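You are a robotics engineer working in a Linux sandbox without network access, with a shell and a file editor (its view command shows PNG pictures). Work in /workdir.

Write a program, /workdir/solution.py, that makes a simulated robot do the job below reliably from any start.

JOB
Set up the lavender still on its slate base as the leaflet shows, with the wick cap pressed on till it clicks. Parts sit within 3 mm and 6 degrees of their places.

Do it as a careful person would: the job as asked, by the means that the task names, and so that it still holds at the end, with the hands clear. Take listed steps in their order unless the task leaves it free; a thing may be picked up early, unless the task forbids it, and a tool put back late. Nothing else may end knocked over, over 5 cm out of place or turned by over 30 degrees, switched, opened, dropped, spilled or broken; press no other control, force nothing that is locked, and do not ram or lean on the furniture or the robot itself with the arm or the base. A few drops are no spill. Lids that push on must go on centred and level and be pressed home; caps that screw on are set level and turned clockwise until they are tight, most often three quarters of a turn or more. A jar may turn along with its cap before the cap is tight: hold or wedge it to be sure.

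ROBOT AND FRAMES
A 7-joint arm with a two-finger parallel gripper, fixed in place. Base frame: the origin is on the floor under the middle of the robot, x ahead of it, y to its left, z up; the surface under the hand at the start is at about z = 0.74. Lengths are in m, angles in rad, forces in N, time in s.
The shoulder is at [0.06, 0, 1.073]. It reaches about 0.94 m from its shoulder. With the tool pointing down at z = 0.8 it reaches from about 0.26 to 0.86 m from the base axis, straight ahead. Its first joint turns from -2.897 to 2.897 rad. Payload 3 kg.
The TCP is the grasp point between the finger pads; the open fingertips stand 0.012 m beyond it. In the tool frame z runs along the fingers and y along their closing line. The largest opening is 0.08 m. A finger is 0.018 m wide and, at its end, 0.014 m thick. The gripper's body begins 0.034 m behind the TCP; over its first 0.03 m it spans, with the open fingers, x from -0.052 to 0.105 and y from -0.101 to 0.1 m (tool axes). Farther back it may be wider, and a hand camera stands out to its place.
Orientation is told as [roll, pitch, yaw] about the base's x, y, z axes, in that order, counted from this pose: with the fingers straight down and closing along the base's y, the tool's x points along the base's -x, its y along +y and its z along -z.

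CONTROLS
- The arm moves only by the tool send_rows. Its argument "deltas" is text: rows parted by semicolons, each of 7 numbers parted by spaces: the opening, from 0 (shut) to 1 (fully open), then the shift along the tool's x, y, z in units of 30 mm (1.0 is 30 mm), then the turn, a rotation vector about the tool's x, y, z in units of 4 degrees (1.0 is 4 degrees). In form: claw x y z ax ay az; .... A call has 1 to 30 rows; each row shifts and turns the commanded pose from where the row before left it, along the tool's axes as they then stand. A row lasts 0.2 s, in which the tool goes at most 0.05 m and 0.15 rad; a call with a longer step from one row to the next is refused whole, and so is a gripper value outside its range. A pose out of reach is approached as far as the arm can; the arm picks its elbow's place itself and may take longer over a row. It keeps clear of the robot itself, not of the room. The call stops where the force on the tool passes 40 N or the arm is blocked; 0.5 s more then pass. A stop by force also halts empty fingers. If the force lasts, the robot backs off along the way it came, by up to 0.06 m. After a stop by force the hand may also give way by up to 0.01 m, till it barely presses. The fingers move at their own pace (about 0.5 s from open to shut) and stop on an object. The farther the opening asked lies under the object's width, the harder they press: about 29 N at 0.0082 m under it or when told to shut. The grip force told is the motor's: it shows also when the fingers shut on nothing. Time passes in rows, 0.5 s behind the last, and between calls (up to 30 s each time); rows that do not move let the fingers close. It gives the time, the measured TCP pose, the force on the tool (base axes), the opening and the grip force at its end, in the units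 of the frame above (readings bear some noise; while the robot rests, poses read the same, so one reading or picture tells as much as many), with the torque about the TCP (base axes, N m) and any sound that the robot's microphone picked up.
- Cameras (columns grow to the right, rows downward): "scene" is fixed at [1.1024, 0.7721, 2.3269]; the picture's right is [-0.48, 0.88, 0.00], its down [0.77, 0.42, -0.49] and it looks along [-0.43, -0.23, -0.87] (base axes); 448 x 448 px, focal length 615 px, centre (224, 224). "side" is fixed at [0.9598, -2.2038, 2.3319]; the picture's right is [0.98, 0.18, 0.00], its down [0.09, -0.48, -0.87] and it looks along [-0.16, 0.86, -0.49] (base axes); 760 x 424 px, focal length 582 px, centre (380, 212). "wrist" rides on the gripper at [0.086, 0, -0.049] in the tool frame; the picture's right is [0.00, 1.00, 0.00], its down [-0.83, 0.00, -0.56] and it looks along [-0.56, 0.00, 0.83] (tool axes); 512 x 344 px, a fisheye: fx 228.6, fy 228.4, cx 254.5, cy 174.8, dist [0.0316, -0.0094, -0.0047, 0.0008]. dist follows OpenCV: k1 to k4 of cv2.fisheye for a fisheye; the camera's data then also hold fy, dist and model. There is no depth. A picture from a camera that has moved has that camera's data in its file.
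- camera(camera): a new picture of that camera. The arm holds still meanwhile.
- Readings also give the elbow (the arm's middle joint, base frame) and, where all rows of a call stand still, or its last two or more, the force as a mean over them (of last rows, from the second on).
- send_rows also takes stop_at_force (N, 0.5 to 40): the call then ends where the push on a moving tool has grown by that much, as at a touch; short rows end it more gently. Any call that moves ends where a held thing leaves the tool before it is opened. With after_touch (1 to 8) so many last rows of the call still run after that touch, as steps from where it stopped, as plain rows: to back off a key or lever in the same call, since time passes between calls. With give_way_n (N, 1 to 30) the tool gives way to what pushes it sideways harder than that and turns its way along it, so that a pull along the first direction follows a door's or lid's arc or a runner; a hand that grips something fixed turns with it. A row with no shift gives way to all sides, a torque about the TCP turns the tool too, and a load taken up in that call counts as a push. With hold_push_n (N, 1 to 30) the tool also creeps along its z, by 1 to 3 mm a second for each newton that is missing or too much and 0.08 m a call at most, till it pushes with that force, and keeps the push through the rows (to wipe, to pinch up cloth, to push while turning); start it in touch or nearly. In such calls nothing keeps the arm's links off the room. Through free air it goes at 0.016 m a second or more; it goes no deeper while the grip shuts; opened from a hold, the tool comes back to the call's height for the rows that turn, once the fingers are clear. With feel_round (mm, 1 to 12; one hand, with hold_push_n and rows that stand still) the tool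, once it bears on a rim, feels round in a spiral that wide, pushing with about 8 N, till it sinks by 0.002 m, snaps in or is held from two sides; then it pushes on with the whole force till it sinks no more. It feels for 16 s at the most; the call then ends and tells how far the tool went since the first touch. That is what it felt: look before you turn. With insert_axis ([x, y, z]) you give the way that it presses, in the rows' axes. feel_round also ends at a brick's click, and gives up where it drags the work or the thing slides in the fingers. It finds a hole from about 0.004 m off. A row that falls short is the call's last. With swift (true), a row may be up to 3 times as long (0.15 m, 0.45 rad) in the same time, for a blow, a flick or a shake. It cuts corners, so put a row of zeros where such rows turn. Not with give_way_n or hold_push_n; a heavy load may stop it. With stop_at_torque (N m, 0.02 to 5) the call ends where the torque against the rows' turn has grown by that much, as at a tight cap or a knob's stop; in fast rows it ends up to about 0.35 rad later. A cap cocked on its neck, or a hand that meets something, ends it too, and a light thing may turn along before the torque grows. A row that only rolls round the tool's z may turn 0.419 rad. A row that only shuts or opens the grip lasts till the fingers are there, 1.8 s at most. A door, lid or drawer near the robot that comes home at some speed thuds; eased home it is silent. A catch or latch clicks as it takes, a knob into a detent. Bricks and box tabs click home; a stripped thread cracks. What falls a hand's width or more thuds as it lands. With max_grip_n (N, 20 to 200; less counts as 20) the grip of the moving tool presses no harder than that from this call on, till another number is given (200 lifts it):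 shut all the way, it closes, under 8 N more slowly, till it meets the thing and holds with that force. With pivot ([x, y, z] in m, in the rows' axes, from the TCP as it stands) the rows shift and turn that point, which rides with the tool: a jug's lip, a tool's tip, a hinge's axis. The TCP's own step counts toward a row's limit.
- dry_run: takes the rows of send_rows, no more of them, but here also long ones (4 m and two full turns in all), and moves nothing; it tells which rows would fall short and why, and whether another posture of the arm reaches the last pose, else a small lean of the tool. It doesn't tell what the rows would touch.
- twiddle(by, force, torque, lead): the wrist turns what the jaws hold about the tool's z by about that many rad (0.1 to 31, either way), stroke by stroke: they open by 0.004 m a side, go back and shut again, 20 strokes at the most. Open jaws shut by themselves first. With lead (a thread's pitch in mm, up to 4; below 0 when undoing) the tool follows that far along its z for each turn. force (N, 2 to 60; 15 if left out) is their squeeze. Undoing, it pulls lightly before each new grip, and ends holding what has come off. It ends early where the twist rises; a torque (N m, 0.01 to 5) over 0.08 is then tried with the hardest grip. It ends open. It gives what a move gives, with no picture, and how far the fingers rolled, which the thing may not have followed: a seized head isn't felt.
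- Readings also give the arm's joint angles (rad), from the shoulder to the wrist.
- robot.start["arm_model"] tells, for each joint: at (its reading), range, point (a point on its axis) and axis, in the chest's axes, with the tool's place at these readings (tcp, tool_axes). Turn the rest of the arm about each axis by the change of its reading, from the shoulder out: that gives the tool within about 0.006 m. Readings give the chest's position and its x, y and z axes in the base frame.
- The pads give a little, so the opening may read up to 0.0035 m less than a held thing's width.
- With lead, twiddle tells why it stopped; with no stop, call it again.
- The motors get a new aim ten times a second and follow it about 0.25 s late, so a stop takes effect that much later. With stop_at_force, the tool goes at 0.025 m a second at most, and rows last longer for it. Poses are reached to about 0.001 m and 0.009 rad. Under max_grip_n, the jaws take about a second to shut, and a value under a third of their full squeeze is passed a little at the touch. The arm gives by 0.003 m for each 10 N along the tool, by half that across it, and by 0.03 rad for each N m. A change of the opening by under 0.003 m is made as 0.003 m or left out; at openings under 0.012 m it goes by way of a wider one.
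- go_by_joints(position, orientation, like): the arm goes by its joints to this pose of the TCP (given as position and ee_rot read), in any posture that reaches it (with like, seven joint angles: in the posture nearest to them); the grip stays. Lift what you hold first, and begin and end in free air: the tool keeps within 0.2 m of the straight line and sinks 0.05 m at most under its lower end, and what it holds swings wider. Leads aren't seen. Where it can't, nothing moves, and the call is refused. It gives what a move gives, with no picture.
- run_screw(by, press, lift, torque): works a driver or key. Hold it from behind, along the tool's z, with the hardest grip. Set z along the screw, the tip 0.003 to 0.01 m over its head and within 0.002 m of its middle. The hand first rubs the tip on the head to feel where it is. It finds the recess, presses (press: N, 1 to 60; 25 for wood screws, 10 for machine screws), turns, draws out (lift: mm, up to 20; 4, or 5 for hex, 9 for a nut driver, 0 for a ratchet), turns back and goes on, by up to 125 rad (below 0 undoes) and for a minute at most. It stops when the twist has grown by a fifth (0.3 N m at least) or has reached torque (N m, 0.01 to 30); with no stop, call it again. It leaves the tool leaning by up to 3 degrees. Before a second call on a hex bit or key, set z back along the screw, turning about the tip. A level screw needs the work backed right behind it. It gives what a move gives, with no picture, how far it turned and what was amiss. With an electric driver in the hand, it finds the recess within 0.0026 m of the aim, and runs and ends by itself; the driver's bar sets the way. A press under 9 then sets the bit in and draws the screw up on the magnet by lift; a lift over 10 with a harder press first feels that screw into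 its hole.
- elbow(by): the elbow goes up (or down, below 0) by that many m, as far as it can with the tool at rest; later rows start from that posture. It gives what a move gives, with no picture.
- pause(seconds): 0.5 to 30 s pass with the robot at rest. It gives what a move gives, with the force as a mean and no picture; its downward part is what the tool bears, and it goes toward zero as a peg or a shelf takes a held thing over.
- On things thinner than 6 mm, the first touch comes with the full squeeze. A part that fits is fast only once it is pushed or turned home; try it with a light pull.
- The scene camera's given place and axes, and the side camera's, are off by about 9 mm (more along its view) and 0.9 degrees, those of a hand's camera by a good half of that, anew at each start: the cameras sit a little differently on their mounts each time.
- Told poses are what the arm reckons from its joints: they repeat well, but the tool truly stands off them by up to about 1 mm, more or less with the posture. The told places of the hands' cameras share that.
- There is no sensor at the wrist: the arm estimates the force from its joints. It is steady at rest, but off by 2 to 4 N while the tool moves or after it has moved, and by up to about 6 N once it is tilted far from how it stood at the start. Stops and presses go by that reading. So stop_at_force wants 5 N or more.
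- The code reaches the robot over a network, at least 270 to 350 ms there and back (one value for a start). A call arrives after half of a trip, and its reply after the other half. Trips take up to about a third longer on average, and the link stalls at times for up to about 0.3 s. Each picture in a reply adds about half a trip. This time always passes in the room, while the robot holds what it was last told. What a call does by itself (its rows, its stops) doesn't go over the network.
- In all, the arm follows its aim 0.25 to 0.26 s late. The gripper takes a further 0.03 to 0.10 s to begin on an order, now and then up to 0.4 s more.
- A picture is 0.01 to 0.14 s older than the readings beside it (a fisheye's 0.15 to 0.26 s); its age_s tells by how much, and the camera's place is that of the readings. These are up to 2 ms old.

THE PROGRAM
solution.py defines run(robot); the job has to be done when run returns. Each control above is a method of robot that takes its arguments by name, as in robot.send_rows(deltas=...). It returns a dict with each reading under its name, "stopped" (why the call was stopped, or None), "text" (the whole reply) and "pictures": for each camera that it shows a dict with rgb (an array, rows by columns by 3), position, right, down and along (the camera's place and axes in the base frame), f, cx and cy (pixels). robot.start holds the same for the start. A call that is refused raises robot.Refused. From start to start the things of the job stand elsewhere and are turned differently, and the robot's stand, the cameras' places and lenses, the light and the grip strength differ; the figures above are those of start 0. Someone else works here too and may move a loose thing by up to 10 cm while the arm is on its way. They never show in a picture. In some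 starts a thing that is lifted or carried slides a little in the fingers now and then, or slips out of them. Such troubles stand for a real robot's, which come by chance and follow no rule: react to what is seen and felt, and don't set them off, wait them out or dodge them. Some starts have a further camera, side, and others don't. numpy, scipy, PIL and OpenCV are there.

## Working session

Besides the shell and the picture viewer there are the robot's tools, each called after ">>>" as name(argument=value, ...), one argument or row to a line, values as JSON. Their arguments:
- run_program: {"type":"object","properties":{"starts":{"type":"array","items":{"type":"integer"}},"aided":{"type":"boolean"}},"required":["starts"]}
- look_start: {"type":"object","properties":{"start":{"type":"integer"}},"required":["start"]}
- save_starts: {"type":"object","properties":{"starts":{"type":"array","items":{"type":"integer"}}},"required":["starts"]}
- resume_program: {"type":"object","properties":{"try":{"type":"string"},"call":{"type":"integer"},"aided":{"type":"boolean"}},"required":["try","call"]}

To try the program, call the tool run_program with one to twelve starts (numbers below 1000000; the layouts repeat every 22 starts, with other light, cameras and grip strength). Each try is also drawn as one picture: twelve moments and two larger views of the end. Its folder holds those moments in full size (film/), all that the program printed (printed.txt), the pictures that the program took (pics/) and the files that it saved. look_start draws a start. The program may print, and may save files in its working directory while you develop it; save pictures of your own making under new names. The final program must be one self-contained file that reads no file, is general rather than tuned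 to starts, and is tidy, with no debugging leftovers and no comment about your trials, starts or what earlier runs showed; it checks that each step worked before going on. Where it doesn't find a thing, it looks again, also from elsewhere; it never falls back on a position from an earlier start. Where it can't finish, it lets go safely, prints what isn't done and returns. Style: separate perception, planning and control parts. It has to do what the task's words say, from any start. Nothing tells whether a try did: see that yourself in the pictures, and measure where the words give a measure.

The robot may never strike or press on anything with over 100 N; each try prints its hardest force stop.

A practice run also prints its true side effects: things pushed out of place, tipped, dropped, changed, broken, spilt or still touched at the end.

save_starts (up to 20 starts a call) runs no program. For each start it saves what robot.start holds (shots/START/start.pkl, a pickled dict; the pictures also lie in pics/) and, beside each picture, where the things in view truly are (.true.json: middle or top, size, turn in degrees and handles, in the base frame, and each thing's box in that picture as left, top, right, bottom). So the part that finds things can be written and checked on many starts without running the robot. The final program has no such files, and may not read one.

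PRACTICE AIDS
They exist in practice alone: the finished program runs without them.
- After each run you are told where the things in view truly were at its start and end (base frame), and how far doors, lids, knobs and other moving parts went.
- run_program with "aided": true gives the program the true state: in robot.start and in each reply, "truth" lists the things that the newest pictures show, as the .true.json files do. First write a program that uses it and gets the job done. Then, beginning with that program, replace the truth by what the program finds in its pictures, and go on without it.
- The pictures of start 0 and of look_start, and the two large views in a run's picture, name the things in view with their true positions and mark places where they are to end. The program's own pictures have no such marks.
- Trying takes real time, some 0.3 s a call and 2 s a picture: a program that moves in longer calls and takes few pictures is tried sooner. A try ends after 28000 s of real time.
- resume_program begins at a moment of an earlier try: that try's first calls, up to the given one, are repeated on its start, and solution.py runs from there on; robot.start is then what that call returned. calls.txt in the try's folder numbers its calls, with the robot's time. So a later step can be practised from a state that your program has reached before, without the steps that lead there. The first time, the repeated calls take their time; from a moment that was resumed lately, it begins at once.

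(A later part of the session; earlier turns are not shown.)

```bash
cd /workdir/dev; cat src/a_base.py src/b2_parts.py src/c1_see.py
```

```text
"""Sets up the lavender still on its slate base, step by step as the leaflet shows.

The parts of this file: geometry, models of the things, perception (hand camera only),
planning, control, and the job itself. Poses are 4 x 4 matrices; lengths are in m
unless a table says mm.
"""
import contextlib
import copy
import functools
import itertools
from collections import Counter, defaultdict
from dataclasses import dataclass, replace

import cv2
import numpy as np
from scipy import ndimage
from scipy.optimize import least_squares
from scipy.spatial import ConvexHull, Delaunay, cKDTree
from scipy.spatial.transform import Rotation

MM = 0.001
UP = np.array([0.0, 0.0, 1.0])
TABLE_LEVEL = 0.74


class Trouble(Exception):
    """Something didn't go as planned. `spot` is where to look, if not under the hand."""

    def __init__(self, what, spot=None):
        super().__init__(what)
        self.spot = spot


class Blocked(Trouble):
    """The hand or the arm met something on its way."""


# ======================================================================================
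# Geometry
# ======================================================================================

def pose(position=(0, 0, 0), rotvec=(0, 0, 0)):
    result = np.eye(4)
    result[:3, :3] = Rotation.from_rotvec(rotvec).as_matrix()
    result[:3, 3] = position
    return result


def upright(position, yaw=0.0):
    return pose(position, (0, 0, yaw))


def spin(angle):
    return pose(rotvec=(0, 0, angle))


def tip(angle):
    return pose(rotvec=(0, angle, 0))


def inverse(frame):
    result = np.eye(4)
    result[:3, :3] = frame[:3, :3].T
    result[:3, 3] = -frame[:3, 3] @ frame[:3, :3]
    return result


def apply(frame, points):
    return np.asarray(points) @ frame[:3, :3].T + frame[:3, 3]


def shifted(frame, shift):
    result = frame.copy()
    result[:3, 3] += shift
    return result


def raised(frame, height):
    return shifted(frame, height * UP)


def turned(frame, rotvec, centre):
    """The frame after a turn (base axes) about this point."""
    return pose(centre, rotvec) @ shifted(frame, -np.asarray(centre))


def rotvec_of(frame):
    return Rotation.from_matrix(frame[:3, :3]).as_rotvec()


def yaw_of(frame):
    return np.arctan2(frame[1, 0] - frame[0, 1], frame[0, 0] + frame[1, 1])


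def tilt_of(frame):
    return np.arccos(np.clip(frame[2, 2], -1, 1))


def gap(first, second):
    return np.linalg.norm(first[:3, 3] - second[:3, 3])


def level_gap(first, second):
    return np.linalg.norm(first[:2, 3] - second[:2, 3])


def angle_between(first, second):
    return np.linalg.norm(rotvec_of(inverse(first) @ second))


def wrapped(angle, period=2 * np.pi):
    return (angle + period / 2) % period - period / 2


def unit(vectors):
    return vectors / np.maximum(np.linalg.norm(vectors, axis=-1, keepdims=True), 1e-12)


def heading(angle):
    return np.stack([np.cos(angle), np.sin(angle), np.zeros_like(angle)], -1)


def grid(*axes):
    return np.stack(np.meshgrid(*axes, indexing="ij"), -1)


def bends(corners, radius):
    """A path through these corners with each one rounded off to this radius."""
    corners = np.array(corners, float)
    path = [corners[0]]
    for before, corner, after in zip(corners, corners[1:], corners[2:]):
        back, onward = unit(before - corner), unit(after - corner)
        half = np.arccos(back @ onward) / 2
        centre = corner + unit(back + onward) * radius / np.sin(half)
        ends = [corner + side * radius / np.tan(half) - centre for side in (back, onward)]
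        path += list(centre + radius * unit(np.linspace(*ends, 12)))
    return path + [corners[-1]]


def helix(radius, low, high, turns):
    angles = np.linspace(-2 * np.pi * turns, 0, 200)
    return radius * heading(angles) + np.linspace(low, high, 200)[:, None] * UP


LUGS = 48 * heading(np.radians([90, 210, 330]))
FLAME, DROP = np.array([[-72.5, 0, 0], [72.5, 0, 0]])
HOLES = np.concatenate([FLAME + LUGS, DROP + LUGS])

SLATE = Shape(Block("grey", (-150, -70, 0), (150, 70, 18)),
              *(Lathe("grey", hoop(4.5, 7.7, 17, 18.3), at=hole[:2]) for hole in HOLES),
              Lathe("brass", hoop(21.5, 25.5, 17, 22), at=FLAME[:2]),
              Lathe("grey", hoop(21.5, 25.5, 17, 22), at=DROP[:2]), period=2 * np.pi)
BURNER = Shape(Lathe("brass", [(0, 0), (20, 0), (20, 19.5), (18, 22), (8.8, 22), (8, 29), (0, 29)]))
BEAKER = Shape(Lathe("grey", cup(17, 20, 0, 3, 42)))
CAP = Shape(Lathe("grey", [(0, 0), (13, 0), (13, 16.2), (3, 18), (3, 25.3), (0, 25.3)]))
LEG = Shape(Lathe("black", disc(7, 11, 61)),
            Lathe("grey", [(0, 0), (2.8, 0), (4, 2), (4, 70), (2.8, 72), (0, 72)]), reversible=True)
RING = Shape(Lathe("black", hoop(44.6, 50.5, 0, 14)),
             *(Lathe("black", disc(10, 0, 14), at=lug[:2]) for lug in LUGS),
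             period=2 * np.pi / 3, reversible=True)
BOILER = Shape(Lathe("copper", [(0, 0), (43, 0), (43, 8), (51, 8), (53.5, 22), (54, 34),
                                (49.6, 44.7), (41.5, 54.5), (28, 59), (28, 74), (24.3, 74),
                                (24.3, 55), (0, 55)]))
BUCKET = Shape(Lathe("copper", [(0, 0), (43, 0), (43, 8), (51, 8), (51, 70), (47.7, 70),
                                (47.7, 12), (0, 12)]))
COLUMN = Shape(Lathe("copper", [(0, 0), (22.7, 0), (22.7, 9.5), (28, 9.5), (28, 52), (24.3, 52),
                                (24.3, 14), (0, 14)]))
CARTRIDGE = Shape(Lathe("grey", disc(22, 0, 20.4)),
                  Lathe("purple", [(0, 20), (20.7, 20), (19, 24.4), (0, 24.4)]))
HEAD = Shape(Lathe("copper", [(0, 0), (22.7, 0), (22.7, 9.5), (28, 9.5), (30, 20), (29.3, 28.7),
                              (24, 37.3), (16, 43), (9.4, 46), (0, 46)]),
             Lathe("brass", cup(5.8, 9.4, 45, 46, 60)))
SPOKE = np.array([(41.5, 0, 49.6), (0, 0, 55.1)])
COIL = Shape(Tube("copper", helix(41.5, 3.4, 49.6, 4), 3.4),
             Tube("copper", helix(41.5, 3.4, 3.4, 1), 3.4), Tube("copper", SPOKE, 3.4),
             Lathe("brass", cup(5.8, 9.4, 54.6, 72, 86)), period=2 * np.pi)
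PIPE_PATH = bends([(-72.5, 0, 70), (-72.5, 0, 110), (72.5, 0, 55), (72.5, 0, 0)], 14)
PIPE = Shape(Tube("copper", PIPE_PATH, 5), Tube("wood", [(-24.6, 0, 91.8), (14.5, 0, 77)], 9),
             period=2 * np.pi)
RACK = Shape(Block("wood", (-62, -42, 0), (62, 42, 20)), period=np.pi)
STAND = Shape(Block("wood", (-92, -25, -12), (92, 25, 0)),
              Block("wood", (-83, -10.5, -1), (-62, 10.5, 70)),
              Lathe("wood", disc(11, 69, 84), at=FLAME[:2]),
              Lathe("wood", disc(11, -1, 14), at=DROP[:2]), period=2 * np.pi)
PIPE_IN_STAND = Shape(*PIPE.solids, *STAND.solids, period=2 * np.pi)
LEAFLET = Shape(Block("grey", (-210, 0, 6), (210, 4, 305), lean=0.5, spacing=10 * MM),
                period=2 * np.pi)
# How high over the table the things stand that are laid out in a holder.
FOOT_HEIGHTS = {LEG: 9 * MM, PIPE_IN_STAND: 12 * MM}

# The hand, in the tool's frame; a finger's y counts from its pad.
FINGER = Shape(Block("black", (-10, 0, -7), (10, 15, 12), spacing=SPACING),
               Block("grey", (-11, 9, -13), (11, 22, -6)),
               Block("grey", (-11, 14, -21), (11, 24, -12)),
               Block("grey", (-12, 17, -36), (12, 29, -19)))
PALM = Shape(Block("grey", (-32, -103, -105), (32, 103, -34), spacing=7 * MM),
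             Block("grey", (-54, -18, -90), (-20, 18, -34), spacing=7 * MM),
             Block("grey", (70, -18, -75), (107, 18, -34), spacing=7 * MM),
             Block("grey", (20, -18, -120), (95, 18, -70), spacing=7 * MM))

CAMERA_MOUNT = pose((0.086, 0, -0.0494), Rotation.from_matrix(
    [[0, -0.8265, -0.563], [1, 0, 0], [0, -0.563, 0.8265]]).as_rotvec())
FINGER_ROW = 240
LENS_CIRCLE = 255


def fingers(tool, opening):
    return [Body(FINGER, tool @ spin(turn) @ pose((0, opening / 2, 0))) for turn in (0, np.pi)]


# ======================================================================================
# Perception
# ======================================================================================

class View:
    """A picture of the hand camera, with the tool's pose and the opening at that time."""

    def __init__(self, picture, tool, opening, mount):
        self.tool, self.opening = tool, opening
        self.camera = tool @ mount
        self.focal = np.array([picture["f"], picture.get("fy", picture["f"])])
        self.centre = np.array([picture["cx"], picture["cy"]])
        self.distortion = np.r_[picture["dist"][::-1], 1]
        self.rgb = cv2.GaussianBlur(np.asarray(picture["rgb"], np.float32), (0, 0), 0.6)
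        self.size = np.array(self.rgb.shape[1::-1])
        dx, dy = (cv2.Sobel(self.rgb, -1, *order, scale=1 / 8) for order in ((1, 0), (0, 1)))
        tensor = np.stack([dx * dx - dy * dy, 2 * dx * dy], -1).sum(2)
        power = (dx * dx + dy * dy).sum(2)
        self.grain = max(np.sqrt(np.percentile(power[40:240, 100:400], 20)), 1.0)
        self.ridges = tensor / (power[..., None] + (4 * self.grain) ** 2)

    @property
    def eye(self):
        return self.camera[:3, 3]

    def project(self, points, camera=None):
        local = apply(inverse(self.camera if camera is None else camera), points)
        off_axis = np.maximum(np.hypot(local[..., 0], local[..., 1]), 1e-9)
        angle = np.minimum(np.arctan2(off_axis, local[..., 2]), 1.6)
        scale = angle * np.polyval(self.distortion, angle ** 2) / off_axis
        return self.centre + self.focal * local[..., :2] * scale[..., None]

    def shows(self, pixels):
        """Which pixels lie in the picture, inside the lens's circle and off the palm, which
        curves into the lower corners."""
        inside = np.all((pixels > 3) & (pixels < self.size - 4), -1)
        inside &= pixels[..., 1] < self.size[1] - 5 - (pixels[..., 0] - self.centre[0]) ** 2 / 750
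        return inside & (np.linalg.norm(pixels - self.centre, axis=-1) < LENS_CIRCLE)

    def sees(self, points, bodies):
        """Which points neither these bodies nor the fingers hide."""
        seen = self.shows(self.project(points))
        for body in [*bodies, *fingers(self.tool, self.opening)]:
            seen[seen] = ~body.blocks(points[seen], unit(self.eye - points[seen]))
        return seen


def sample(image, pixels, smooth=cv2.INTER_LINEAR):
    """The image's values at an array of (column, row) places."""
    places = pixels.reshape(-1, 2).astype(np.float32)
    count = len(places)
    places = np.resize(places, (count // 4096 + 1, min(4096, count + 1), 2))
    values = cv2.remap(image, places, None, smooth, borderMode=cv2.BORDER_REPLICATE)
    channels = image.shape[2:]
    return values.reshape(-1, *channels)[:count].reshape(*pixels.shape[:-1], *channels)


class Outline:
    """The edges of a body that a view should show, in the body's own frame."""

    def __init__(self, view, body, others=(), cell=1.5):
        self.view = view
        eye = apply(inverse(body.frame), view.eye)
        points, across = body.shape.edges(eye)
        placed = apply(body.frame, points)
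        seen = np.flatnonzero(view.sees(placed, [body, *others]))
        seen = seen[thinned(view.project(placed[seen]), cell)]
        self.points, self.across = points[seen], across[seen]
        self.pixels = view.project(placed[seen])
        self.normals = unit(view.project(apply(body.frame, self.points + 1e-4 * self.across))
                            - self.pixels)
        rays = unit(self.points - eye)
        covered = [body.shape.blocks(self.points + side * 1.3 * MM * self.across - 0.2 * rays, rays)
                   for side in (1, -1)]
        self.outer = covered[0] != covered[1]
        self.weights = np.where(self.outer, 1.0, 0.5)

    def agreement(self, pixels):
        """How well the picture's edges run along the outline, were it at these pixels."""
        x, y = self.normals.T
        ridges = sample(self.view.ridges, pixels)
        return (ridges[..., 0] * (x * x - y * y) + ridges[..., 1] * 2 * x * y) @ self.weights

    def measure(self, frame, reach):
        """For each point: how far (px) the picture's nearest edge lies from it, and how
        clear that edge is (0 to 1)."""
        pixels = self.view.project(apply(frame, self.points))
        offsets = np.arange(-reach - 0.75, reach + 1, 0.5)
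        colours = sample(self.view.rgb, pixels[:, None] + offsets[:, None] * self.normals[:, None],
                         cv2.INTER_CUBIC)
        slope = np.linalg.norm(np.diff(colours, axis=1), axis=2) / 0.5
        before, middle, after = slope[:, :-2], slope[:, 1:-1], slope[:, 2:]
        places = offsets[1:-2] + 0.25
        peaks = middle * ((middle >= before) & (middle > after))
        best = np.argmax(np.sqrt(peaks) * np.exp(-(places / reach) ** 2), 1)
        before, peak, after = np.array([before, peaks, after])[:, np.arange(len(best)), best]
        fine = 0.25 * (after - before) / np.maximum(2 * peak - before - after, 1e-6)
        clarity = peak ** 2 / (peak ** 2 + (4 * self.view.grain) ** 2)
        return places[best] + np.clip(fine, -0.25, 0.25), clarity


def pixel_rates(outline, body):
    """How the outline's pixels move with each of the six changes of `Body.moved`."""
    here = outline.view.project(apply(body.frame, outline.points))
    return np.stack([outline.view.project(apply(body.moved(change).frame, outline.points)) - here
                     for change in 1e-4 * np.eye(6)], -1) / 1e-4


def shifts_within(reach, step, rise=0.0):
    marks = np.arange(-reach, reach + step / 2, step)
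    heights = np.linspace(-rise, rise, 1 + 2 * int(np.ceil(rise / step / 2)))
    shifts = grid(marks, marks, heights).reshape(-1, 3)
    return shifts[np.linalg.norm(shifts[:, :2], axis=1) < reach + step / 2]


def search(body, views, shifts, others=()):
    """The one of these shifts at which the pictures' edges agree best with the body."""
    score, weight = np.zeros(len(shifts)), 1e-6
    for view in views:
        outline = Outline(view, body, others, cell=3)
        if len(outline.points):
            points = apply(body.frame, outline.points)
            score += outline.agreement(view.project(points + shifts[:, None]))
            weight += outline.weights.sum()
    best = score.argmax()
    return Body(body.shape, shifted(body.frame, shifts[best])), score[best] / weight


def refine(body, views, leeway, others=(), reaches=(3, 2, 1.5, 1.5)):
    """Moves the body, within the leeway of the six changes, onto the pictures' edges.
    Gives it back with the share of its outer edges that the pictures show."""
    start, change, leeway = body, np.zeros(6), np.asarray(leeway, float)
    for round_, reach in enumerate(reaches):
        if round_ % 2 == 0:
            outlines = [Outline(view, body, others) for view in views]
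            outlines = [outline for outline in outlines if len(outline.points)]
            if not outlines:
                return start, 0.0
        rates = np.concatenate([np.einsum("pi,pik->pk", o.normals, pixel_rates(o, body))
                                for o in outlines]) * leeway
        misses, clarity = np.concatenate([o.measure(body.frame, reach) for o in outlines], 1)
        trust = clarity * np.concatenate([o.weights for o in outlines])
        step = np.zeros(6)
        for _ in range(6):
            weights = trust / (1 + ((misses - rates @ step) / (0.3 * reach)) ** 2) ** 2 / 4
            step = np.linalg.solve((rates.T * weights) @ rates + np.eye(6),
                                   (rates.T * weights) @ misses - change)
        change += step
        body = start.moved(change * leeway)
    outer = np.concatenate([o.outer for o in outlines])
    shown = clarity * (np.abs(misses - rates @ step) < 0.9)
    return body, shown[outer].sum() / max(outer.sum(), 20)
```

```bash
cd /workdir/dev; cat src/c3_find.py; cat s25.py; cat logs.py; cat src/g_dev.py
```

```text
# Brightness, red over green and green over blue (logarithms, counted from the table top's)
# of each colour: their usual values and their spreads.
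COLOURS = {
    "copper": ((-1.2, 0.78, 0.42), (0.8, 0.28, 0.28)),
    "brass": ((-1.1, 0.28, 0.82), (0.6, 0.14, 0.28)),
    "purple": ((-0.8, 0.22, -0.92), (0.5, 0.14, 0.22)),
    "black": ((-2.3, 0.07, -0.03), (0.6, 0.16, 0.22)),
    "grey": ((-0.4, -0.11, -0.22), (0.7, 0.07, 0.09)),
    "wood": ((-0.8, 0.18, 0.21), (0.45, 0.07, 0.09)),
    "table": ((-0.1, 0.00, 0.00), (0.45, 0.035, 0.04)),
}


# Qualities of a fit: enough to search no further, to go by, to keep believing in a thing,
# to look closer.
CERTAIN, SURE, PLAUSIBLE, WORTH_A_LOOK = 0.58, 0.4, 0.3, 0.18


def tint(rgb):
    """The cubic term undoes the camera's flattening of highlights."""
    levels = np.log(np.maximum(rgb, 0) + 8) + 0.55 * (rgb / 255) ** 3
    red, green, blue = np.moveaxis(levels, -1, 0)
    return np.stack([green, red - green, green - blue], -1)


def table_tint(views):
    """The tint of the table top, as the commonest one in the middle of the pictures."""
    tints = np.concatenate([tint(view.rgb[60:230:4, 150:360:4]).reshape(-1, 3) for view in views])
    tints = tints[tints[:, 0] > np.percentile(tints[:, 0], 40)]
    middle = np.median(tints, 0)
    for width in (0.2, 0.1, 0.06, 0.06):
        middle = np.median(tints[np.linalg.norm((tints - middle)[:, 1:], axis=1) < width], 0)
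    return middle


def colour_odds(view, table):
    """For each colour, an image of how likely (0 to 255) each pixel is to show it."""
    tints = tint(view.rgb) - table
    odds = {name: np.exp(-0.5 * (((tints - usual) / spread) ** 2).sum(-1)) / np.prod(spread)
            for name, (usual, spread) in COLOURS.items()}
    total = sum(odds.values()) + 0.1
    return {name: (255 * value / total).astype(np.uint8) for name, value in odds.items()}


def colour_share(body, views, others=()):
    """How far the body has its own colours in the pictures, and the table round it not."""
    shape, inside, outside = body.shape, [np.zeros(1)], [np.zeros(1)]
    points, colours = apply(body.frame, shape.points[shape.sparse]), shape.colours[shape.sparse]
    normals = shape.normals[shape.sparse] @ body.frame[:3, :3].T
    round_it = body.footprint + 8 * MM * unit((body.footprint - body.middle) * [1, 1, 0])
    for view in views:
        seen = np.sum(normals * unit(view.eye - points), 1) > 0.4
        seen[seen] = view.sees(points[seen], [body, *others])
        for colour in set(colours[seen]):
            pixels = view.project(points[seen & (colours == colour)])
            inside.append(sample(view.odds[colour], pixels) / 255)
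        bare = view.sees(round_it, [])
        for other in (body, *others):
            bare &= ~other.blocks(np.tile(view.eye, (len(bare), 1)), unit(round_it - view.eye))
        pixels = view.project(round_it[bare])
        outside.append(sample(view.odds[shape.solids[0].colour], pixels) / 255)
    return np.concatenate(inside).mean() * (1 - np.concatenate(outside).mean())


def unexplained(view, bodies):
    """The view with the colours toned down where these bodies account for them. A grey
    body doesn't account for what is much brighter than most of it. The leaflet is printed
    with pictures of the parts, so it accounts for any colour."""
    brightness = tint(view.rgb)[..., 0]
    explained = {name: np.zeros(brightness.shape, bool) for name in COLOURS}
    for body in bodies:
        points = apply(body.frame, body.shape.points)
        pixels = view.project(points)
        for colour in set(body.shape.colours):
            chosen = view.shows(pixels) & (body.shape.colours == colour)
            if not chosen.any():
                continue
            spots = np.ones(brightness.shape, np.uint8)
            spots[tuple(pixels[chosen, ::-1].astype(int).T)] = 0
            distance = np.linalg.norm(points[chosen] - view.eye, axis=1).mean()
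            radius = 1.5 + 0.8 * body.shape.spacing * view.focal[0] / distance
            covered = cv2.distanceTransform(spots, cv2.DIST_L2, 3) < radius
            if colour == "grey" and body.shape is not LEAFLET:
                covered &= brightness < np.median(brightness[covered]) + 0.35
            for name in COLOURS if body.shape is LEAFLET else [colour]:
                explained[name] |= covered
    rest = copy.copy(view)
    rest.odds = {name: np.where(explained[name], odds // 3, odds)
                 for name, odds in view.odds.items()}
    return rest


class ColourVolume:
    """The space over a stretch of the table, with the colours that the views agree on."""

    CELL, LAYER, LAYERS = 4 * MM, 8 * MM, 16

    def __init__(self, views, middle, reach, level):
        self.level, self.matches = level, {}
        self.places = grid(*(np.arange(at - reach, at + reach, self.CELL) for at in middle[:2]))
        layers = [self.layer(views, level + self.LAYER * (index + 0.5))
                  for index in range(self.LAYERS)]
        self.colours = dict(zip(COLOURS, zip(*layers)))

    def layer(self, views, height):
        cells = np.insert(self.places, 2, height, axis=2)
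        votes, voters = 0, 0.3
        for view in views:
            pixels = view.project(cells)
            seen = view.shows(pixels) & (pixels[..., 1] < FINGER_ROW)
            votes += seen * np.array([sample(view.odds[name], pixels) for name in COLOURS], "f4")
            voters += seen
        return (votes / 255 / voters).astype(np.float32) ** 2

    def match(self, probes, yaw):
        """Over the stretch: how well a thing's colours fill it and end at its skin."""
        score = np.zeros(self.places.shape[:2], np.float32)
        for (points, colours), weight in zip(probes, (1.0, -0.8)):
            for point, colour in zip(apply(spin(yaw), points), colours):
                index = np.clip(int(point[2] / self.LAYER), 0, self.LAYERS - 1)
                shift = np.c_[np.eye(2), -np.rint(point[1::-1] / self.CELL)]
                score += weight / len(points) * cv2.warpAffine(
                    self.colours[colour][index], shift, score.shape[::-1], flags=cv2.INTER_NEAREST)
        return score

    def peaks(self, model, yaws):
        """The likeliest frames for a body that is given as it would rest at the origin."""
        probes, score, best_yaw = model.probes(), -1, 0
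        for yaw in yaws:
            match = self.match(probes, yaw)
            score, best_yaw = np.maximum(score, match), np.where(match > score, yaw, best_yaw)
        near_table = ndimage.uniform_filter(self.colours["table"][0], 60) > 0.1
        peaks = (score == ndimage.maximum_filter(score, 7)) & (score > 0.01) & near_table
        order = np.argsort(-score[peaks])[:200]
        return [upright((*place, self.level), yaw) @ model.frame
                for place, yaw in zip(self.places[peaks][order], best_yaw[peaks][order])]

    def candidates(self, model, count, taken, yaws=None):
        """The likeliest bodies of this model that keep clear of the taken ones."""
        key = model.shape, model.frame.tobytes()
        if key not in self.matches:
            period, radius = turning(model)
            every = np.arange(0, period + 1e-6, 8 * MM / radius)
            self.matches[key] = self.peaks(model, every if yaws is None else yaws)
        bodies = (Body(model.shape, frame) for frame in self.matches[key])
        return list(itertools.islice((body for body in bodies if has_room(body, taken)), count))


def turning(body):
    """After what turn about the vertical the body looks the same, and how far out it reaches."""
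    if np.linalg.norm(body.frame[:2, 2]) < 0.01:
        return body.shape.period, body.shape.radius
    return np.pi * (2 - body.shape.reversible), body.shape.extent


def laid_out(shape):
    return Body(shape, upright(FOOT_HEIGHTS.get(shape, 0.0) * UP))


def has_room(body, others):
    """Whether the body is within the arm's reach and has its bit of table to itself."""
    if not 0.2 < np.linalg.norm(body.middle[:2]) < 1.05:
        return False
    inner = 0.6 * body.footprint + 0.4 * body.middle
    return not any(other.covers(inner).any() for other in others)


def nearest_views(views, body, count):
    """The views that show the body largest."""
    showing = [view for view in views if view.sees(body.middle[None], [])[0]]
    return sorted(showing, key=lambda view: np.linalg.norm(view.eye - body.middle))[:count]


def around(frame, bodies):
    """The bodies that may hide something at this pose from a camera above it."""
    return [body for body in bodies if level_gap(body.frame, frame) < body.shape.extent + 0.15]


def settle(body, views, reach, others=(), turn=None):
    """Fits a body that rests within `reach` and `turn` of where it is thought to be. Gives
    it back with the fit's quality (0 to 1)."""
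    period, radius = turning(body)
    turn = min(period / 2, 1.5 * reach / radius if turn is None else turn)
    turns = np.linspace(-turn, turn, 1 + 2 * int(turn * radius / (2.5 * MM)))
    shifts = shifts_within(reach, max(reach / 8, MM))
    body, _ = best_of(search(body.moved(angle * np.eye(6)[5]), views, shifts, others)
                      for angle in turns)
    body, shown = refine(body, views, [5 * MM, 5 * MM, 0, 0, 0, 0.1 * bool(period)], others)
    return body, shown * np.sqrt(colour_share(body, views, others))


def weigh(body, views, others):
    """Fits a body that colours suggest, either way round; it counts less if only one view
    shows it."""
    ways = [body, body.rolled(np.pi * UP)][:1 + (turning(body)[0] > 4)]
    turn = np.pi if body.shape is RING else None
    views = nearest_views(views, body, 3)
    body, quality = best_of(settle(way, views, 8 * MM, others, turn) for way in ways)
    return body, quality * len(nearest_views(views, body, 2)) / 2


def best_of(fits):
    return max(fits, key=lambda fit: fit[1], default=(None, 0.0))


def marks_shown(slate, views):
    """How much brighter the white marks round the slate's holes are than the holes."""
    circle = heading(np.linspace(0, 2 * np.pi, 8, endpoint=False))
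    marks = (HOLES[:, None] + 18 * UP + np.array([6, 13])[:, None, None, None] * circle) * MM
    marks = apply(slate.frame, marks)
    inner, outer = np.mean([sample(view.rgb, view.project(marks)).mean((1, 2, 3))
                            for view in views], 0)
    return inner - outer


def find_slate(volume, views):
    slate, quality = best_of(settle(body, nearest_views(views, body, 2), reach, turn=0.15)
                             for body in volume.candidates(laid_out(SLATE), 3, [])
                             for reach in (16 * MM, 40 * MM, 56 * MM))
    if quality < 0.25:
        return None
    ways = [Body(SLATE, slate.frame @ spin(turn)) for turn in (0, np.pi)]
    return max(ways, key=lambda way: marks_shown(way, nearest_views(views, way, 3)))


def find_leaflet(volume, views, taken):
    """The leaflet leans at the back of the table, facing the robot."""
    facing = np.arange(-1.5, 0, 0.04)
    fits = [(body, 0) for body in volume.candidates(laid_out(LEAFLET), 6, taken, facing)]
    for _ in range(2):
        fits = [settle(body, nearest_views(views, body, 3), 40 * MM, taken, turn=0.12)
                for body, _ in fits]
    leaflet, quality = best_of(fits)
    return leaflet if quality > 0.3 else None


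def find_parts(volume, views, wanted, taken):
    """Finds things of the wanted shapes that stand as they are laid out, the surest first,
    each on a spot of its own. Also gives the fits that were too poor to go by."""
    wanted, found, fits = list(wanted), [], {}
    while True:
        options = []
        for shape in set(wanted):
            count = 3 if shape.period else 12
            for body in volume.candidates(laid_out(shape), count, taken + found):
                key = shape, *body.middle
                if key not in fits:
                    fits[key] = weigh(body, views, taken + found)
                options.append(fits[key])
        options = [fit for fit in options if has_room(fit[0], taken + found)]
        body, quality = best_of(options)
        if quality < SURE:
            return found, options
        body.quality = quality  # DEV
        found.append(body)
        wanted.remove(body.shape)
from logs import *
L,P=loadlog('023_start38');e=[e for e in L if e['kind']=='stray'][0];b=Body(BEAKER,e['body'])
V=[mkview(x,P) for x in P[22:27]]
fl=Body(BEAKER,b.frame@turned(np.eye(4),(0,np.pi,0),BEAKER.middle))
for v in V: print(mouth_shown(b,[v]),mouth_shown(fl,[v]),unit(v.eye-b.middle)@b.frame[:3,2])
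ims=[lab(overlay(v,[b],size=300,pad=1.5,gamma=1),i) for i,v in enumerate(V)]
up=Body(BEAKER,notes(L,'look')[1]['body'])
ims+=[lab(overlay(mkview(P[20],P),[up],size=300,pad=1.5,gamma=1),'standing')]
m=[e for e in notes(L,'measure') if e['step']=='beaker'][0];sl=[e for e in notes(L,'slate') if e['step']=='beaker'][-1]['slate'];st=leaflet_steps()[1]
ims+=[lab(overlay(mkview(P[32],P),[Body(BEAKER,sl@st.place@m['off'])],size=300,pad=1.5,gamma=1),'upside down')]
L2,P2=loadlog('023_start39');m=[e for e in notes(L2,'measure') if e['step']=='beaker'][0];sl=[e for e in notes(L2,'slate') if e['step']=='beaker'][-1]['slate']
ims+=[lab(overlay(mkview(pic([p for p in P2 if p['step']=='beaker'],'measure'),P2),[Body(BEAKER,sl@st.place@m['off'])],size=300,pad=1.5,gamma=1),'right')]
mont(ims,4)
from tools import *
import glob
TN={'burner':'spirit burner','beaker':'small beaker','wick cap':'wick cap','flame ring':'trivet ring','drop ring':'trivet ring','boiler':'copper boiler','bucket':'cooling bucket','column':'copper column','coil':'cooling coil','cartridge':'lavender cartridge','head':'onion head','pipe':'swan neck pipe',**{f'leg {i}':'iron leg' for i in range(1,7)}}
def loadlog(run):
    f=open(f'/workdir/runs/{run}/log.pkl','rb');L=[]
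    try:
        while True:
            e=pickle.load(f);L+=e if isinstance(e,list) else [e]
    except (EOFError,pickle.UnpicklingError): pass
    P=[e for e in L if e['kind']=='pic']
    return L,P
def mkview(e,P=None,table=None):
    v=View(e['picture'],e['tool'],e['opening'],P[-1]['mount'] if P else e['mount']);v.raw=e
    if table is None and P: table=P[-1].get('table')
    if table is not None: v.odds=colour_odds(v,table)
    return v
def notes(L,kind): return [e for e in L if e['kind']==kind]
def pic(P,tag,n=-1): return [e for e in P if e['tag']==tag][n]

def pics(P,tag,step=None): return [e for e in P if e['tag']==tag and step in (None,e.get('step'))]
def mkscene(e):
    sc=Scene(leaflet_steps());S={s.name:s for s in sc.steps};un=lambda l:[Body(getattr(sol,n),f) for n,f in l]
    sc.slate=Body(SLATE,e['slate']);sc.fixtures=un(e['fixtures']);sc.loose=un(e['loose']);sc.placed={k:Body(S[k].shape,f) for k,f in e['placed'].items()};sc.ground=e['ground'];return sc
def nudged(b,c): return b.moved(c).frame
import pickle as _pickle, sys as _sys, time as _time, resource as _resource  # DEV
DEV = dict(calls=0, pics=0, on=False)  # DEV
def _fmt(v):  # DEV
    if isinstance(v, Body): v = v.frame  # DEV
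    if isinstance(v, np.ndarray) and v.shape == (4, 4): return f"{np.round(v[:3, 3] * 1000, 1).tolist()}/{np.round(np.degrees(rotvec_of(v)), 1).tolist()}"  # DEV
    if isinstance(v, np.ndarray): return str(np.round(v * 1000, 1).tolist())  # DEV
    if isinstance(v, float): return f"{v:.3g}"  # DEV
    if isinstance(v, str) and "\n" in v: return " | ".join(l for l in v.split("\n") if not l.startswith(("clock", "position", "ee_rot", "wrist_t", "gripper_", "joint", "elbow", "chest", "contact_f")))  # DEV
    return str(v)  # DEV
def _names(): return {v: k for k, v in globals().items() if isinstance(v, Shape)}  # DEV
def _log(entry, line):  # DEV
    if not DEV["on"]:  # DEV
        if DEV.get("print"): print(line)  # DEV
        return  # DEV
    with open("log.pkl", "ab") as f: _pickle.dump(entry, f)  # DEV
    with open("log.txt", "a") as f: f.write(line + "\n")  # DEV
def dev_call(hand, rows, options):  # DEV
    r = hand.reading; DEV["calls"] += 1  # DEV
    _log(dict(kind="call", rows=np.array(rows), options=options, reading={k: v for k, v in r.items() if k != "pictures"}),  # DEV
         f"   c{DEV['calls']} t{r['clock']} n{len(rows)} { {k: v for k, v in options.items() if k != 'insert_axis'} or ''} p{r['position']} F{r['contact_force']} w{r['gripper_width']} g{r['gripper_force']} {_fmt(r['text'])}")  # DEV
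def dev_picture(camera, view, reply):  # DEV
    f = _sys._getframe(2); tag = f.f_code.co_name; DEV["calls"] += 1; DEV["pics"] += 1  # DEV
    _log(dict(kind="pic", tag=tag, step=DEV.get("step"), picture=reply["pictures"]["wrist"], tool=view.tool, opening=view.opening, truth=reply.get("truth"), mount=camera.mount, table=camera.table),  # DEV
         f"   pic {DEV['pics'] - 1} {tag} {_resource.getrusage(0).ru_maxrss // 1024}MB")  # DEV
def dev_note(kind, **what):  # DEV
    _log(dict(kind=kind, step=DEV.get("step"), **{k: v.frame if isinstance(v, Body) else v for k, v in what.items()}), f"{kind} [{DEV.get('step')}] " + " ".join(f"{k}={_fmt(v)}" for k, v in what.items()))  # DEV
def dev_scene(scene, kind="scene"):  # DEV
    n = _names(); pack = lambda bodies: [(n[b.shape], b.frame) for b in bodies]  # DEV
    _log(dict(kind=kind, step=DEV.get("step"), slate=scene.slate and scene.slate.frame, fixtures=pack(scene.fixtures), loose=pack(scene.loose), placed={k: b.frame for k, b in scene.placed.items()}, ground=scene.ground),  # DEV
         kind + f" placed {len(scene.placed)} missing {[s.name for s in scene.missing()]} " + " ".join(f"{n[b.shape]}{np.round(b.middle, 3).tolist()}t{np.degrees(tilt_of(b.frame)):.0f}" for b in scene.loose if not b.stands))  # DEV
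def dev_state(job):  # DEV
    dev_scene(job.scene, "state"); s = job.scene; c = job.station.camera; n = _names()  # DEV
    _log(dict(kind="more", call=DEV["calls"], step=DEV["step"], finished=set(s.finished), rack_holes=s.rack_holes, last_rests={n[k]: v for k, v in s.last_rests.items()}, mount=c.mount, table=c.table, offsets=c.offsets, click=job.hand.heard_click, start=DEV.get("start")), f"round at call {DEV['calls']}")  # DEV
def dev_drop(station, path, load):  # DEV
    if load is None or not DEV.get("drops"): return  # DEV
    name = _names()[load.shape]  # DEV
    if name not in DEV["drops"] or DEV["rng"].random() > (0.35 if name == "LEG" else 1): return  # DEV
    DEV["drops"].remove(name); hand = station.hand  # DEV
    k = int(DEV["rng"].uniform(0, 0.75) * len(path)); poses = [hand.tool, *path[:k + 2]]  # DEV
    steps = [inverse(a) @ b for a, b in zip(poses, poses[1:])]; w = hand.width + 10 * MM  # DEV
    dev_note("drop", name=name, at=poses[-1] @ load.frame, k=k, n=len(path))  # DEV
    hand.held_width = None; hand.send(steps + [np.eye(4)], [0] * (len(steps) - 2) + [w] * 3); hand.asked = w  # DEV
    raise Trouble("a part slipped out of the fingers")  # DEV
```

```bash
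cd /workdir/dev; cat src/d2_parts.py src/d3_choice.py src/e1_hand.py
```

```text
def upward(tool):
    """The direction between the open fingers that is nearest to the part's axis."""
    return unit(tool[2, :3] * [1, 0, 1])


def top_grips(at, width, yaws=(0,), cost=0.0):
    """Grips at a point (mm), from above or leaning about the closing line. A leaning hand
    takes hold higher, so that the fingertips reach no lower."""
    grips = []
    for yaw, pitch in itertools.product(np.radians(yaws), np.radians(range(-40, 41, 8))):
        dip = 12 * (np.cos(pitch) - 1) + 10 * abs(np.sin(pitch))
        tool = upright((np.array(at) + dip * UP) * MM, yaw) @ tip(pitch) @ DOWN
        grips.append(Grip(tool, width * MM, upward(tool), cost))
    return grips


def wall_grips(radius, height, width, angles):
    return [grip for angle in angles
            for grip in top_grips(radius * heading(np.radians(angle)) + height * UP, width,
                                  (angle + 90, angle - 90), abs(angle - angles[0]) / 60)]


SLEEVE, SLANT = np.array([-5, 0, 84.4]), unit(np.array([145, 0, -55.0]))


def pipe_grips():
    """Grips on the slanting stretch of the pipe, rolled round it and leaning along it."""
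    leans, grips = np.radians(range(-56, 57, 8)), []
    for offset, width in ((0, 18), (-10, 18), (10, 18), (-36, 10), (-46, 10), (38, 10), (56, 10)):
        for roll, pitch, yaw in itertools.product(leans, leans, (0, np.pi)):
            rolled = pose((SLEEVE + offset * SLANT) * MM, roll * SLANT)
            tool = rolled @ tip(pitch) @ spin(yaw) @ DOWN
            grips.append(Grip(tool, width * MM, upward(tool), abs(offset) / 35))
    return grips


def holds(at, width, yaws=(0,), slant=0.0):
    """Frames at a point (mm) with y across the part and z along the line that the pads touch."""
    return [(pose(np.array(at) * MM, (0, slant, 0)) @ spin(yaw), width * MM)
            for yaw in np.radians(yaws)]


# Where a part that has fallen over can be held.
SIDE_HOLDS = {
    BURNER: holds((0, 0, 12), 40),
    BEAKER: holds((0, 0, 32), 40) + holds((0, 0, 12), 40),
    CAP: holds((0, 0, 10), 26),
    LEG: holds((0, 0, 55), 14) + holds((0, 0, 44), 14),
    BOILER: holds((0, 0, 68), 56),
    BUCKET: holds((0, 48.9, 63), 4, (0, 180)),
    COLUMN: holds((0, 0, 42), 56) + holds((0, 0, 20), 56),
    CARTRIDGE: holds((0, 0, 10), 44),
    HEAD: holds((0, 0, 54), 19) + holds((0, 0, 23), 60),
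    COIL: (holds((0, 0, 77), 19, range(0, 360, 30))
           + holds((0, 41.5, 8), 7, (0, 180)) + holds((0, -41.5, 8), 7, (0, 180))),
    PIPE: holds((72.5, 0, 34), 10, (90, 270)) + holds(SLEEVE, 18, (90, 270), np.arccos(SLANT[2])),
}


@functools.cache
def side_grips(shape):
    """Grips from all round the closing line at which the hand itself clears the part. The
    pads have to reach well past the line that they touch."""
    grips, shortfalls = [], (0, 4, 6, 8, 10, 12.5)
    for hold, width in SIDE_HOLDS.get(shape, []):
        margins = (finger_cloud(width + 14 * MM), 2.5 * MM), (PALM.cloud, 6 * MM)
        for pitch, short in itertools.product(np.radians(range(-180, 180, 5)), shortfalls):
            tool = hold @ tip(pitch) @ pose(short * MM * UP) @ DOWN
            reach = (12 - short) * abs(np.sin(pitch)) + 9 * abs(np.cos(pitch))
            if reach > 3.9 and all(keeps_off(shape.tree, apply(tool, cloud), margin)
                                   for cloud, margin in margins):
                grips.append(Grip(tool, width, -UP, short / 12))
    return grips


@dataclass
class Parking:
    """A frame to let a part go in, the body that it then settles to, and what that costs."""

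    frame: np.ndarray
    rest: Body
    cost: float = 0.0


def release_attitudes(body):
    """For each way that the body can rest: the turns in which it can be let go to end so,
    the rest itself first, with their leans. A fallen part may lean short of where it would
    tip the other way; one that stands stays upright."""
    shape, roll = body.shape, 0.0
    if shape.period and not body.stands:
        roll = np.arctan2(body.frame[2, 1], -body.frame[2, 0])
    for side in (roll, roll + np.pi):
        for tilt, margin in shape.stable_tilts(side):
            if margin >= 0.15 and tilt <= (0 if body.stands else 2):
                leans = [0.0] if body.stands else np.arange(0, 0.8 * margin, max(0.14, margin / 8))
                leans = [*leans, *(-lean for lean in leans[1:] if tilt)]
                yield [(tip(tilt + lean) @ spin(side), abs(lean)) for lean in leans]


def parkings(body, spots, planner):
    """The ways to leave the body on these spots, of which the first are the roomiest."""
    shape, options = body.shape, []
    for attitudes in release_attitudes(body):
        frames = [(shape.resting(attitude), lean) for attitude, lean in attitudes]
        for (rank, spot), yaw in itertools.product(enumerate(spots), np.radians(range(0, 360, 30))):
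            rest = Body(shape, upright(spot, yaw) @ frames[0][0])
            if planner.has_space(rest):
                options += [Parking(upright(spot, yaw) @ frame, rest, 9 * lean + 0.1 * rank)
                            for frame, lean in frames]
    return options


@dataclass
class Step:
    """One part of the still: its place in the slate's frame, how deep it sinks in there,
    how it is held, the parts that it rests on, and how far it has to be let fall."""

    name: str
    shape: Shape
    place: np.ndarray
    depth: float
    grips: list
    supports: tuple
    drop: float = 0.0


def leaflet_steps():
    def step(name, shape, spot, height, depth, grips, *supports, drop=0):
        place = pose((spot + height * UP) * MM)
        return Step(name, shape, place, depth * MM, grips, supports, drop * MM)

    legs = [f"leg {number}" for number in range(1, 7)]
    ring_grips = wall_grips(47.2, 15.5, 7, (30, 10, 50))
    coil_grips = [grip for yaw in range(-165, 181, 15)
                  for grip in top_grips((0, 0, 77), 19, (yaw,), max(0, 1.2 - abs(yaw) / 75))]
    return [
        step("burner", BURNER, FLAME, 18, 4, top_grips((0, 0, 19.5), 40)),
        step("beaker", BEAKER, DROP, 18, 4, top_grips((0, 0, 28), 40)),
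        step("wick cap", CAP, FLAME, 40, 7, top_grips((0, 0, 15.5), 26), "burner"),
        *(step(leg, LEG, hole, 7, 11, top_grips((0, 0, 55), 14)) for leg, hole in zip(legs, HOLES)),
        step("flame ring", RING, FLAME, 68, 11, ring_grips, *legs[:3]),
        step("drop ring", RING, DROP, 68, 11, ring_grips, *legs[3:]),
        step("boiler", BOILER, FLAME, 74, 8, top_grips((0, 0, 73.5), 56), "flame ring"),
        step("bucket", BUCKET, DROP, 74, 8, wall_grips(48.9, 60, 4, (0,)), "drop ring"),
        step("column", COLUMN, FLAME, 139, 9, top_grips((0, 0, 40), 56), "boiler"),
        step("coil", COIL, DROP, 86, 58, coil_grips, "bucket"),
        step("cartridge", CARTRIDGE, FLAME, 153, 38, top_grips((0, 0, 24), 44), "column", drop=29),
        step("head", HEAD, FLAME, 182, 9, top_grips((0, 0, 60), 19), "column"),
        step("pipe", PIPE, 0 * UP, 158, 14, pipe_grips(), "head", "coil"),
    ]


class Strategy:
    """Chooses which part to move next, how to hold it and where to bring it."""

    HARD = 7.0
    NEIGHBOURHOOD = 0.2

    def __init__(self, arm, scene, hand):
        self.arm, self.scene, self.hand, self.shunned = arm, scene, hand, []

    def planner(self, *without):
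        return Planner(self.arm, self.scene.level, self.scene.bodies(*without))

    def grips(self, body):
        """Grips like those of the shunned transfers are less welcome."""
        grips = next(step.grips for step in self.scene.steps if step.shape is body.shape)
        grips = grips + (side_grips(body.shape) if tilt_of(body.frame) > 0.3 else [])
        for failed in (other.grip.tool for other in self.shunned if other.body.shape is body.shape):
            grips = [replace(grip, cost=grip.cost + 3)
                     if gap(grip.tool, failed) < 15 * MM and angle_between(grip.tool, failed) < 0.25
                     else grip for grip in grips]
        return grips

    def has_routes(self, transfer):
        body, grip, step = transfer.body, transfer.grip, transfer.step
        taken, load = transfer.tool(body), Body(body.shape, inverse(grip.tool))
        rise = HEADROOM + (step.depth - step.drop if step else SETTING_DEPTH)
        return (self.planner().route(self.hand.tool, grip.backed_off(taken), grip.opening)
                and self.planner(body).route(raised(taken, LOOK_HEIGHT),
                                             raised(transfer.target @ grip.tool, rise),
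                                             grip.width, load))

    def routed(self, plan):
        """What `plan` gives, planned again for as long as there are no routes for it."""
        for _ in range(6):
            transfer = plan()
            if transfer is None or self.has_routes(transfer):
                return transfer
            self.shunned.append(transfer)
        return None

    def targets(self, step):
        return raised(self.scene.slate.frame @ step.place, step.drop) @ step.shape.turns()

    def direct(self, steps, bodies):
        """The best transfer of one of these bodies to the place of one of these steps."""
        transfers = []
        for step, body in itertools.product(steps, bodies):
            transfer = self.planner(body).transfer([body], self.grips(body), self.targets(step))
            transfers += [replace(transfer, step=step)] if transfer else []
        return min(transfers, key=lambda transfer: transfer.cost, default=None)

    def parking(self, planner, bodies, options):
        """The best transfer of one of these bodies to one of these parkings."""
        if not (bodies and options):
            return None
        return planner.transfer(bodies, self.grips(bodies[0]), [option.frame for option in options],
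                                np.array([option.cost for option in options]))

    def aside(self, body, away_from=None):
        """The transfer that stands this body in a holder or on a free spot. Where there is
        none, one that lays it so that it can be stood up from there."""
        shape, planner = body.shape, self.planner(body)
        options = parkings(body, planner.free_spots(self.scene.ground), planner)
        options += [Parking(holder @ turn, Body(shape, holder))
                    for holder in self.scene.empty_holders(shape) for turn in shape.turns()]
        options = [option for option in options if away_from is None
                   or level_gap(option.frame, away_from.frame) > self.NEIGHBOURHOOD + 0.02]
        standing = [option for option in options if option.rest.stands]
        transfer = self.routed(lambda: self.parking(planner, [body], standing))
        if transfer or body.stands:
            return transfer
        standing += [Parking(frame, Body(shape, frame)) for step in self.scene.open_steps(shape)
                     for frame in self.targets(step)]
        lying = [option for option in options if not option.rest.stands]
        rests = list(dict.fromkeys(option.rest for option in lying))
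        onward = self.parking(planner, rests, standing)
        if onward is None:
            return None
        useful = [replace(option, cost=option.cost + 8 * (not option.rest.same_as(onward.body)))
                  for option in lying if option.rest.lies_like(onward.body)
                  and (option.rest.same_as(onward.body) or not option.rest.lies_like(body))]
        return self.routed(lambda: self.parking(planner, [body], useful))

    def part_walled_in(self):
        """A loose part that will be hard to get at once the parts before it are built in."""
        ahead = copy.copy(self.scene)
        ahead.loose, ahead.placed = list(ahead.loose), dict(ahead.placed)
        for step in ahead.steps[:-1]:
            bodies = [body for body in ahead.loose if body.shape is step.shape]
            if step.name in ahead.placed or not bodies:
                continue
            if step.shape is not LEG:
                transfer = Strategy(self.arm, ahead, self.hand).direct([step], bodies[:1])
                if transfer is None or transfer.cost > self.HARD:
                    return bodies[0]
            ahead.loose.remove(bodies[0])
            ahead.placed[step.name] = Body(step.shape, step.place)
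        return None

    def next_transfer(self, step):
        """Other loose parts are first cleared off the slate, from the top down. A stray part
        comes before the others of its kind, and may go to any of their places. One that can't
        go straight to its place is set aside; failing that, its neighbours are moved first."""
        scene = self.scene
        on_slate = [body for body in scene.loose if scene.slate.covers(body.middle[None])[0]]
        top = max(on_slate, key=lambda body: body.middle[2], default=None)
        if top and top.shape is not step.shape and (transfer := self.aside(top)):
            return transfer
        bodies = [body for body in scene.loose if body.shape is step.shape]
        if not bodies:
            raise Trouble(f"the {step.name} is missing")
        strays = [body for body in bodies if body in on_slate or not body.stands][:1]
        steps = scene.open_steps(step.shape) if strays else [step]
        wanted = (strays or bodies)[0]
        twins = [body for body in bodies if body is not wanted]
        distances = {body: level_gap(body.frame, wanted.frame) for body in scene.loose}
        neighbours = [body for body in sorted(distances, key=distances.get)[1:]
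                      if distances[body] < self.NEIGHBOURHOOD]
        transfer = (self.routed(lambda: self.direct(steps, strays or bodies))
                    or self.aside(wanted)
                    or self.routed(lambda: self.direct([step], twins))
                    or next(filter(None, (self.aside(body, wanted) for body in neighbours)), None))
        if transfer is None:
            scene.forget(wanted)
            raise Trouble(f"there is no way to take the {step.name}", wanted.middle)
        return transfer


# ======================================================================================
# Control
# ======================================================================================

def straight(start, goal, step, turn=0.1):
    """Poses on the straight way from start to goal, at most `step` and `turn` apart."""
    rotvec = rotvec_of(inverse(start) @ goal)
    count = int(max(gap(start, goal) / step, np.linalg.norm(rotvec) / turn)) + 1
    return [shifted(start @ pose(rotvec=share * rotvec), share * (goal - start)[:3, 3])
            for share in np.arange(1, count + 1) / count]


class Hand:
    """Moves the tool and the fingers. Each move counts from the measured pose, so that a
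    series of short moves works off what friction leaves over."""

    ROW_SHIFT, ROW_TURN, ROWS, SPAN = 30 * MM, np.radians(4), 30, 80 * MM

    def __init__(self, robot):
        self.robot, self.reading = robot, robot.start
        self.asked, self.held_width, self.heard_click = self.width, None, False

    @property
    def tool(self):
        turn = Rotation.from_euler("xyz", self.reading["ee_rot"]).as_rotvec()
        return pose(self.reading["position"], turn) @ DOWN

    @property
    def width(self):
        return self.reading["gripper_width"]

    def send(self, steps, openings=None, **options):
        """Sends steps in the tool's own axes. Tells whether they all ran."""
        rows = [[min(opening / self.SPAN, 1), *step[:3, 3] / self.ROW_SHIFT,
                 *rotvec_of(step) / self.ROW_TURN]
                for step, opening in zip(steps, openings or itertools.repeat(self.asked))]
        for first in range(0, len(rows), self.ROWS):
            text = "; ".join(" ".join(f"{value:.5f}" for value in row)
                             for row in rows[first:first + self.ROWS])
            self.reading = self.robot.send_rows(deltas=text, **options)
            dev_call(self, rows, options)  # DEV
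            heard = str(self.reading.get("heard"))
            self.heard_click |= "snap" in heard or "click" in heard
            if self.held_width and self.width < 0.5 * self.held_width:
                self.held_width = None
                raise Trouble("a part slipped out of the fingers")
            if self.reading["stopped"]:
                return False
        return True

    def follow(self, path, rests=0, **options):
        poses = [self.tool]
        for goal in path:
            poses += straight(poses[-1], goal, 45 * MM, 0.14)
        steps = [inverse(here) @ there for here, there in zip(poses, poses[1:])]
        return self.send(steps + rests * [np.eye(4)], **options)

    def travel(self, path):
        if not self.follow(path, rests=2) or gap(self.tool, path[-1]) > 8 * MM:
            raise Blocked("the arm didn't get to where it was sent")

    def take_posture(self, angles):
        """Goes to these joint angles in small steps, while the tool stays where it is."""
        first, here = np.array(self.reading["joint angles"]), self.reading
        count = int(np.abs(angles - first).max() / 0.4) + 1
        with contextlib.suppress(self.robot.Refused):
            for like in np.linspace(first, angles, count + 1)[1:]:
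                self.reading = self.robot.go_by_joints(
                    position=here["position"], orientation=here["ee_rot"], like=like.tolist())
                dev_call(self, [], dict(posture=self.reading["joint angles"]))  # DEV

    def withdraw(self, distance=LOOK_HEIGHT, way=UP):
        """Straight away along this direction, slowly at first."""
        start = self.tool
        clear = shifted(start, min(distance, 18 * MM) * way)
        self.follow(straight(start, clear, 5 * MM)
                    + straight(clear, shifted(start, distance * way), 15 * MM), rests=2)

    def approach(self, goal, distances, way=UP):
        """Nears the goal by way of these distances from it. Tells whether it touched nothing."""
        return all(self.follow([shifted(goal, distance * way)], stop_at_force=8)
                   for distance in distances)

    def sink(self, depth):
        """Straight down by this depth at most. Tells whether it touched something."""
        path = straight(self.tool, raised(self.tool, -depth), 3 * MM)
        return not self.follow(path, stop_at_force=6)

    def press(self, force, shift=(0, 0, 0), rows=4, **options):
        """Pushes straight down with this force, while it moves sideways by `shift`."""
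        axes = self.tool[:3, :3]
        self.send(rows * [pose(np.array(shift) @ axes / rows)], hold_push_n=force,
                  insert_axis=(-UP @ axes).tolist(), **options)

    def set_fingers(self, *openings):
        self.held_width = None
        self.send(len(openings) * [np.eye(4)], openings)
        self.asked = openings[-1]

    def grasp(self, width):
        """Shuts, gently at first. Tells whether a thing of this width is in the fingers."""
        self.set_fingers(width + 6 * MM, width + 2 * MM, 0, 0)
        if max(width - 6 * MM, 0.8 * MM) < self.width < width + 3 * MM:
            self.held_width = self.width
        return bool(self.held_width)

    def let_go(self, grip):
        """Opens, gently at first, and leaves the way that the grip allows."""
        self.set_fingers(*[self.width + 3.2 * MM] * 2, grip.opening)
        self.withdraw(way=self.tool[:3, :3] @ grip.way)


class Camera:
    """Takes views with the hand camera."""

    def __init__(self, robot, hand):
        self.robot, self.hand = robot, hand
        self.mount, self.table, self.offsets = CAMERA_MOUNT, None, []

    def look(self):
        """The camera's told pose is finer than the tool's, but stands off it by a fixed shift."""
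        reply = self.robot.camera(camera="wrist")
        picture = reply["pictures"]["wrist"]
        axes = np.array([picture[key] for key in ("right", "down", "along")]).T
        tool = pose(picture["position"], Rotation.from_matrix(axes).as_rotvec())
        tool = tool @ inverse(CAMERA_MOUNT)
        self.offsets.append((self.hand.tool - tool)[:3, 3])
        view = View(picture, shifted(tool, np.median(self.offsets, 0)), self.hand.width, self.mount)
        if self.table is not None:
            view.odds = colour_odds(view, self.table)
        dev_picture(self, view, reply)  # DEV
        return view

    def learn_colours(self, views):
        self.table = table_tint(views)
        for view in views:
            view.odds = colour_odds(view, self.table)

    def remount(self, mount, views):
        self.mount = mount
        for view in views:
            view.camera = view.tool @ mount


class Station:
    """The hand, the camera and what is known of the table, for the parts of the job to share."""

    def __init__(self, robot):
        self.hand, self.arm, self.scene = Hand(robot), Arm(robot.start), Scene(leaflet_steps())
        self.camera = Camera(robot, self.hand)

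    def planner(self, *without):
        return Planner(self.arm, self.scene.level, self.scene.bodies(*without))

    def raise_elbow(self):
        """Routes are planned for a raised elbow, but it drifts aside as the arm moves."""
        awkward, (planned,) = self.arm.solve([self.hand.tool])
        wrists = self.arm.forward(np.array([planned, self.hand.reading["joint angles"]]))[1][:, 5]
        if awkward[0] < Arm.LAST_RESORT and np.linalg.norm(wrists[0] - wrists[1]) > 8 * MM:
            self.hand.take_posture(planned)

    def route(self, goal, load=None):
        if load is None:
            self.raise_elbow()
        return self.planner().route(self.hand.tool, goal, self.hand.width, load)

    def go(self, goal, load=None):
        path = self.route(goal, load)
        if path is None:
            raise Blocked("there is no clear route")
        dev_drop(self, path, load)  # DEV
        far = [index for index, tool in enumerate(path) if gap(tool, goal) > 60 * MM]
        if far and self.planner().is_tight(goal):
            self.hand.travel(path[:far[-1] + 1])
            self.raise_elbow()
            path = path[far[-1] + 1:]
        self.hand.travel(path)
```

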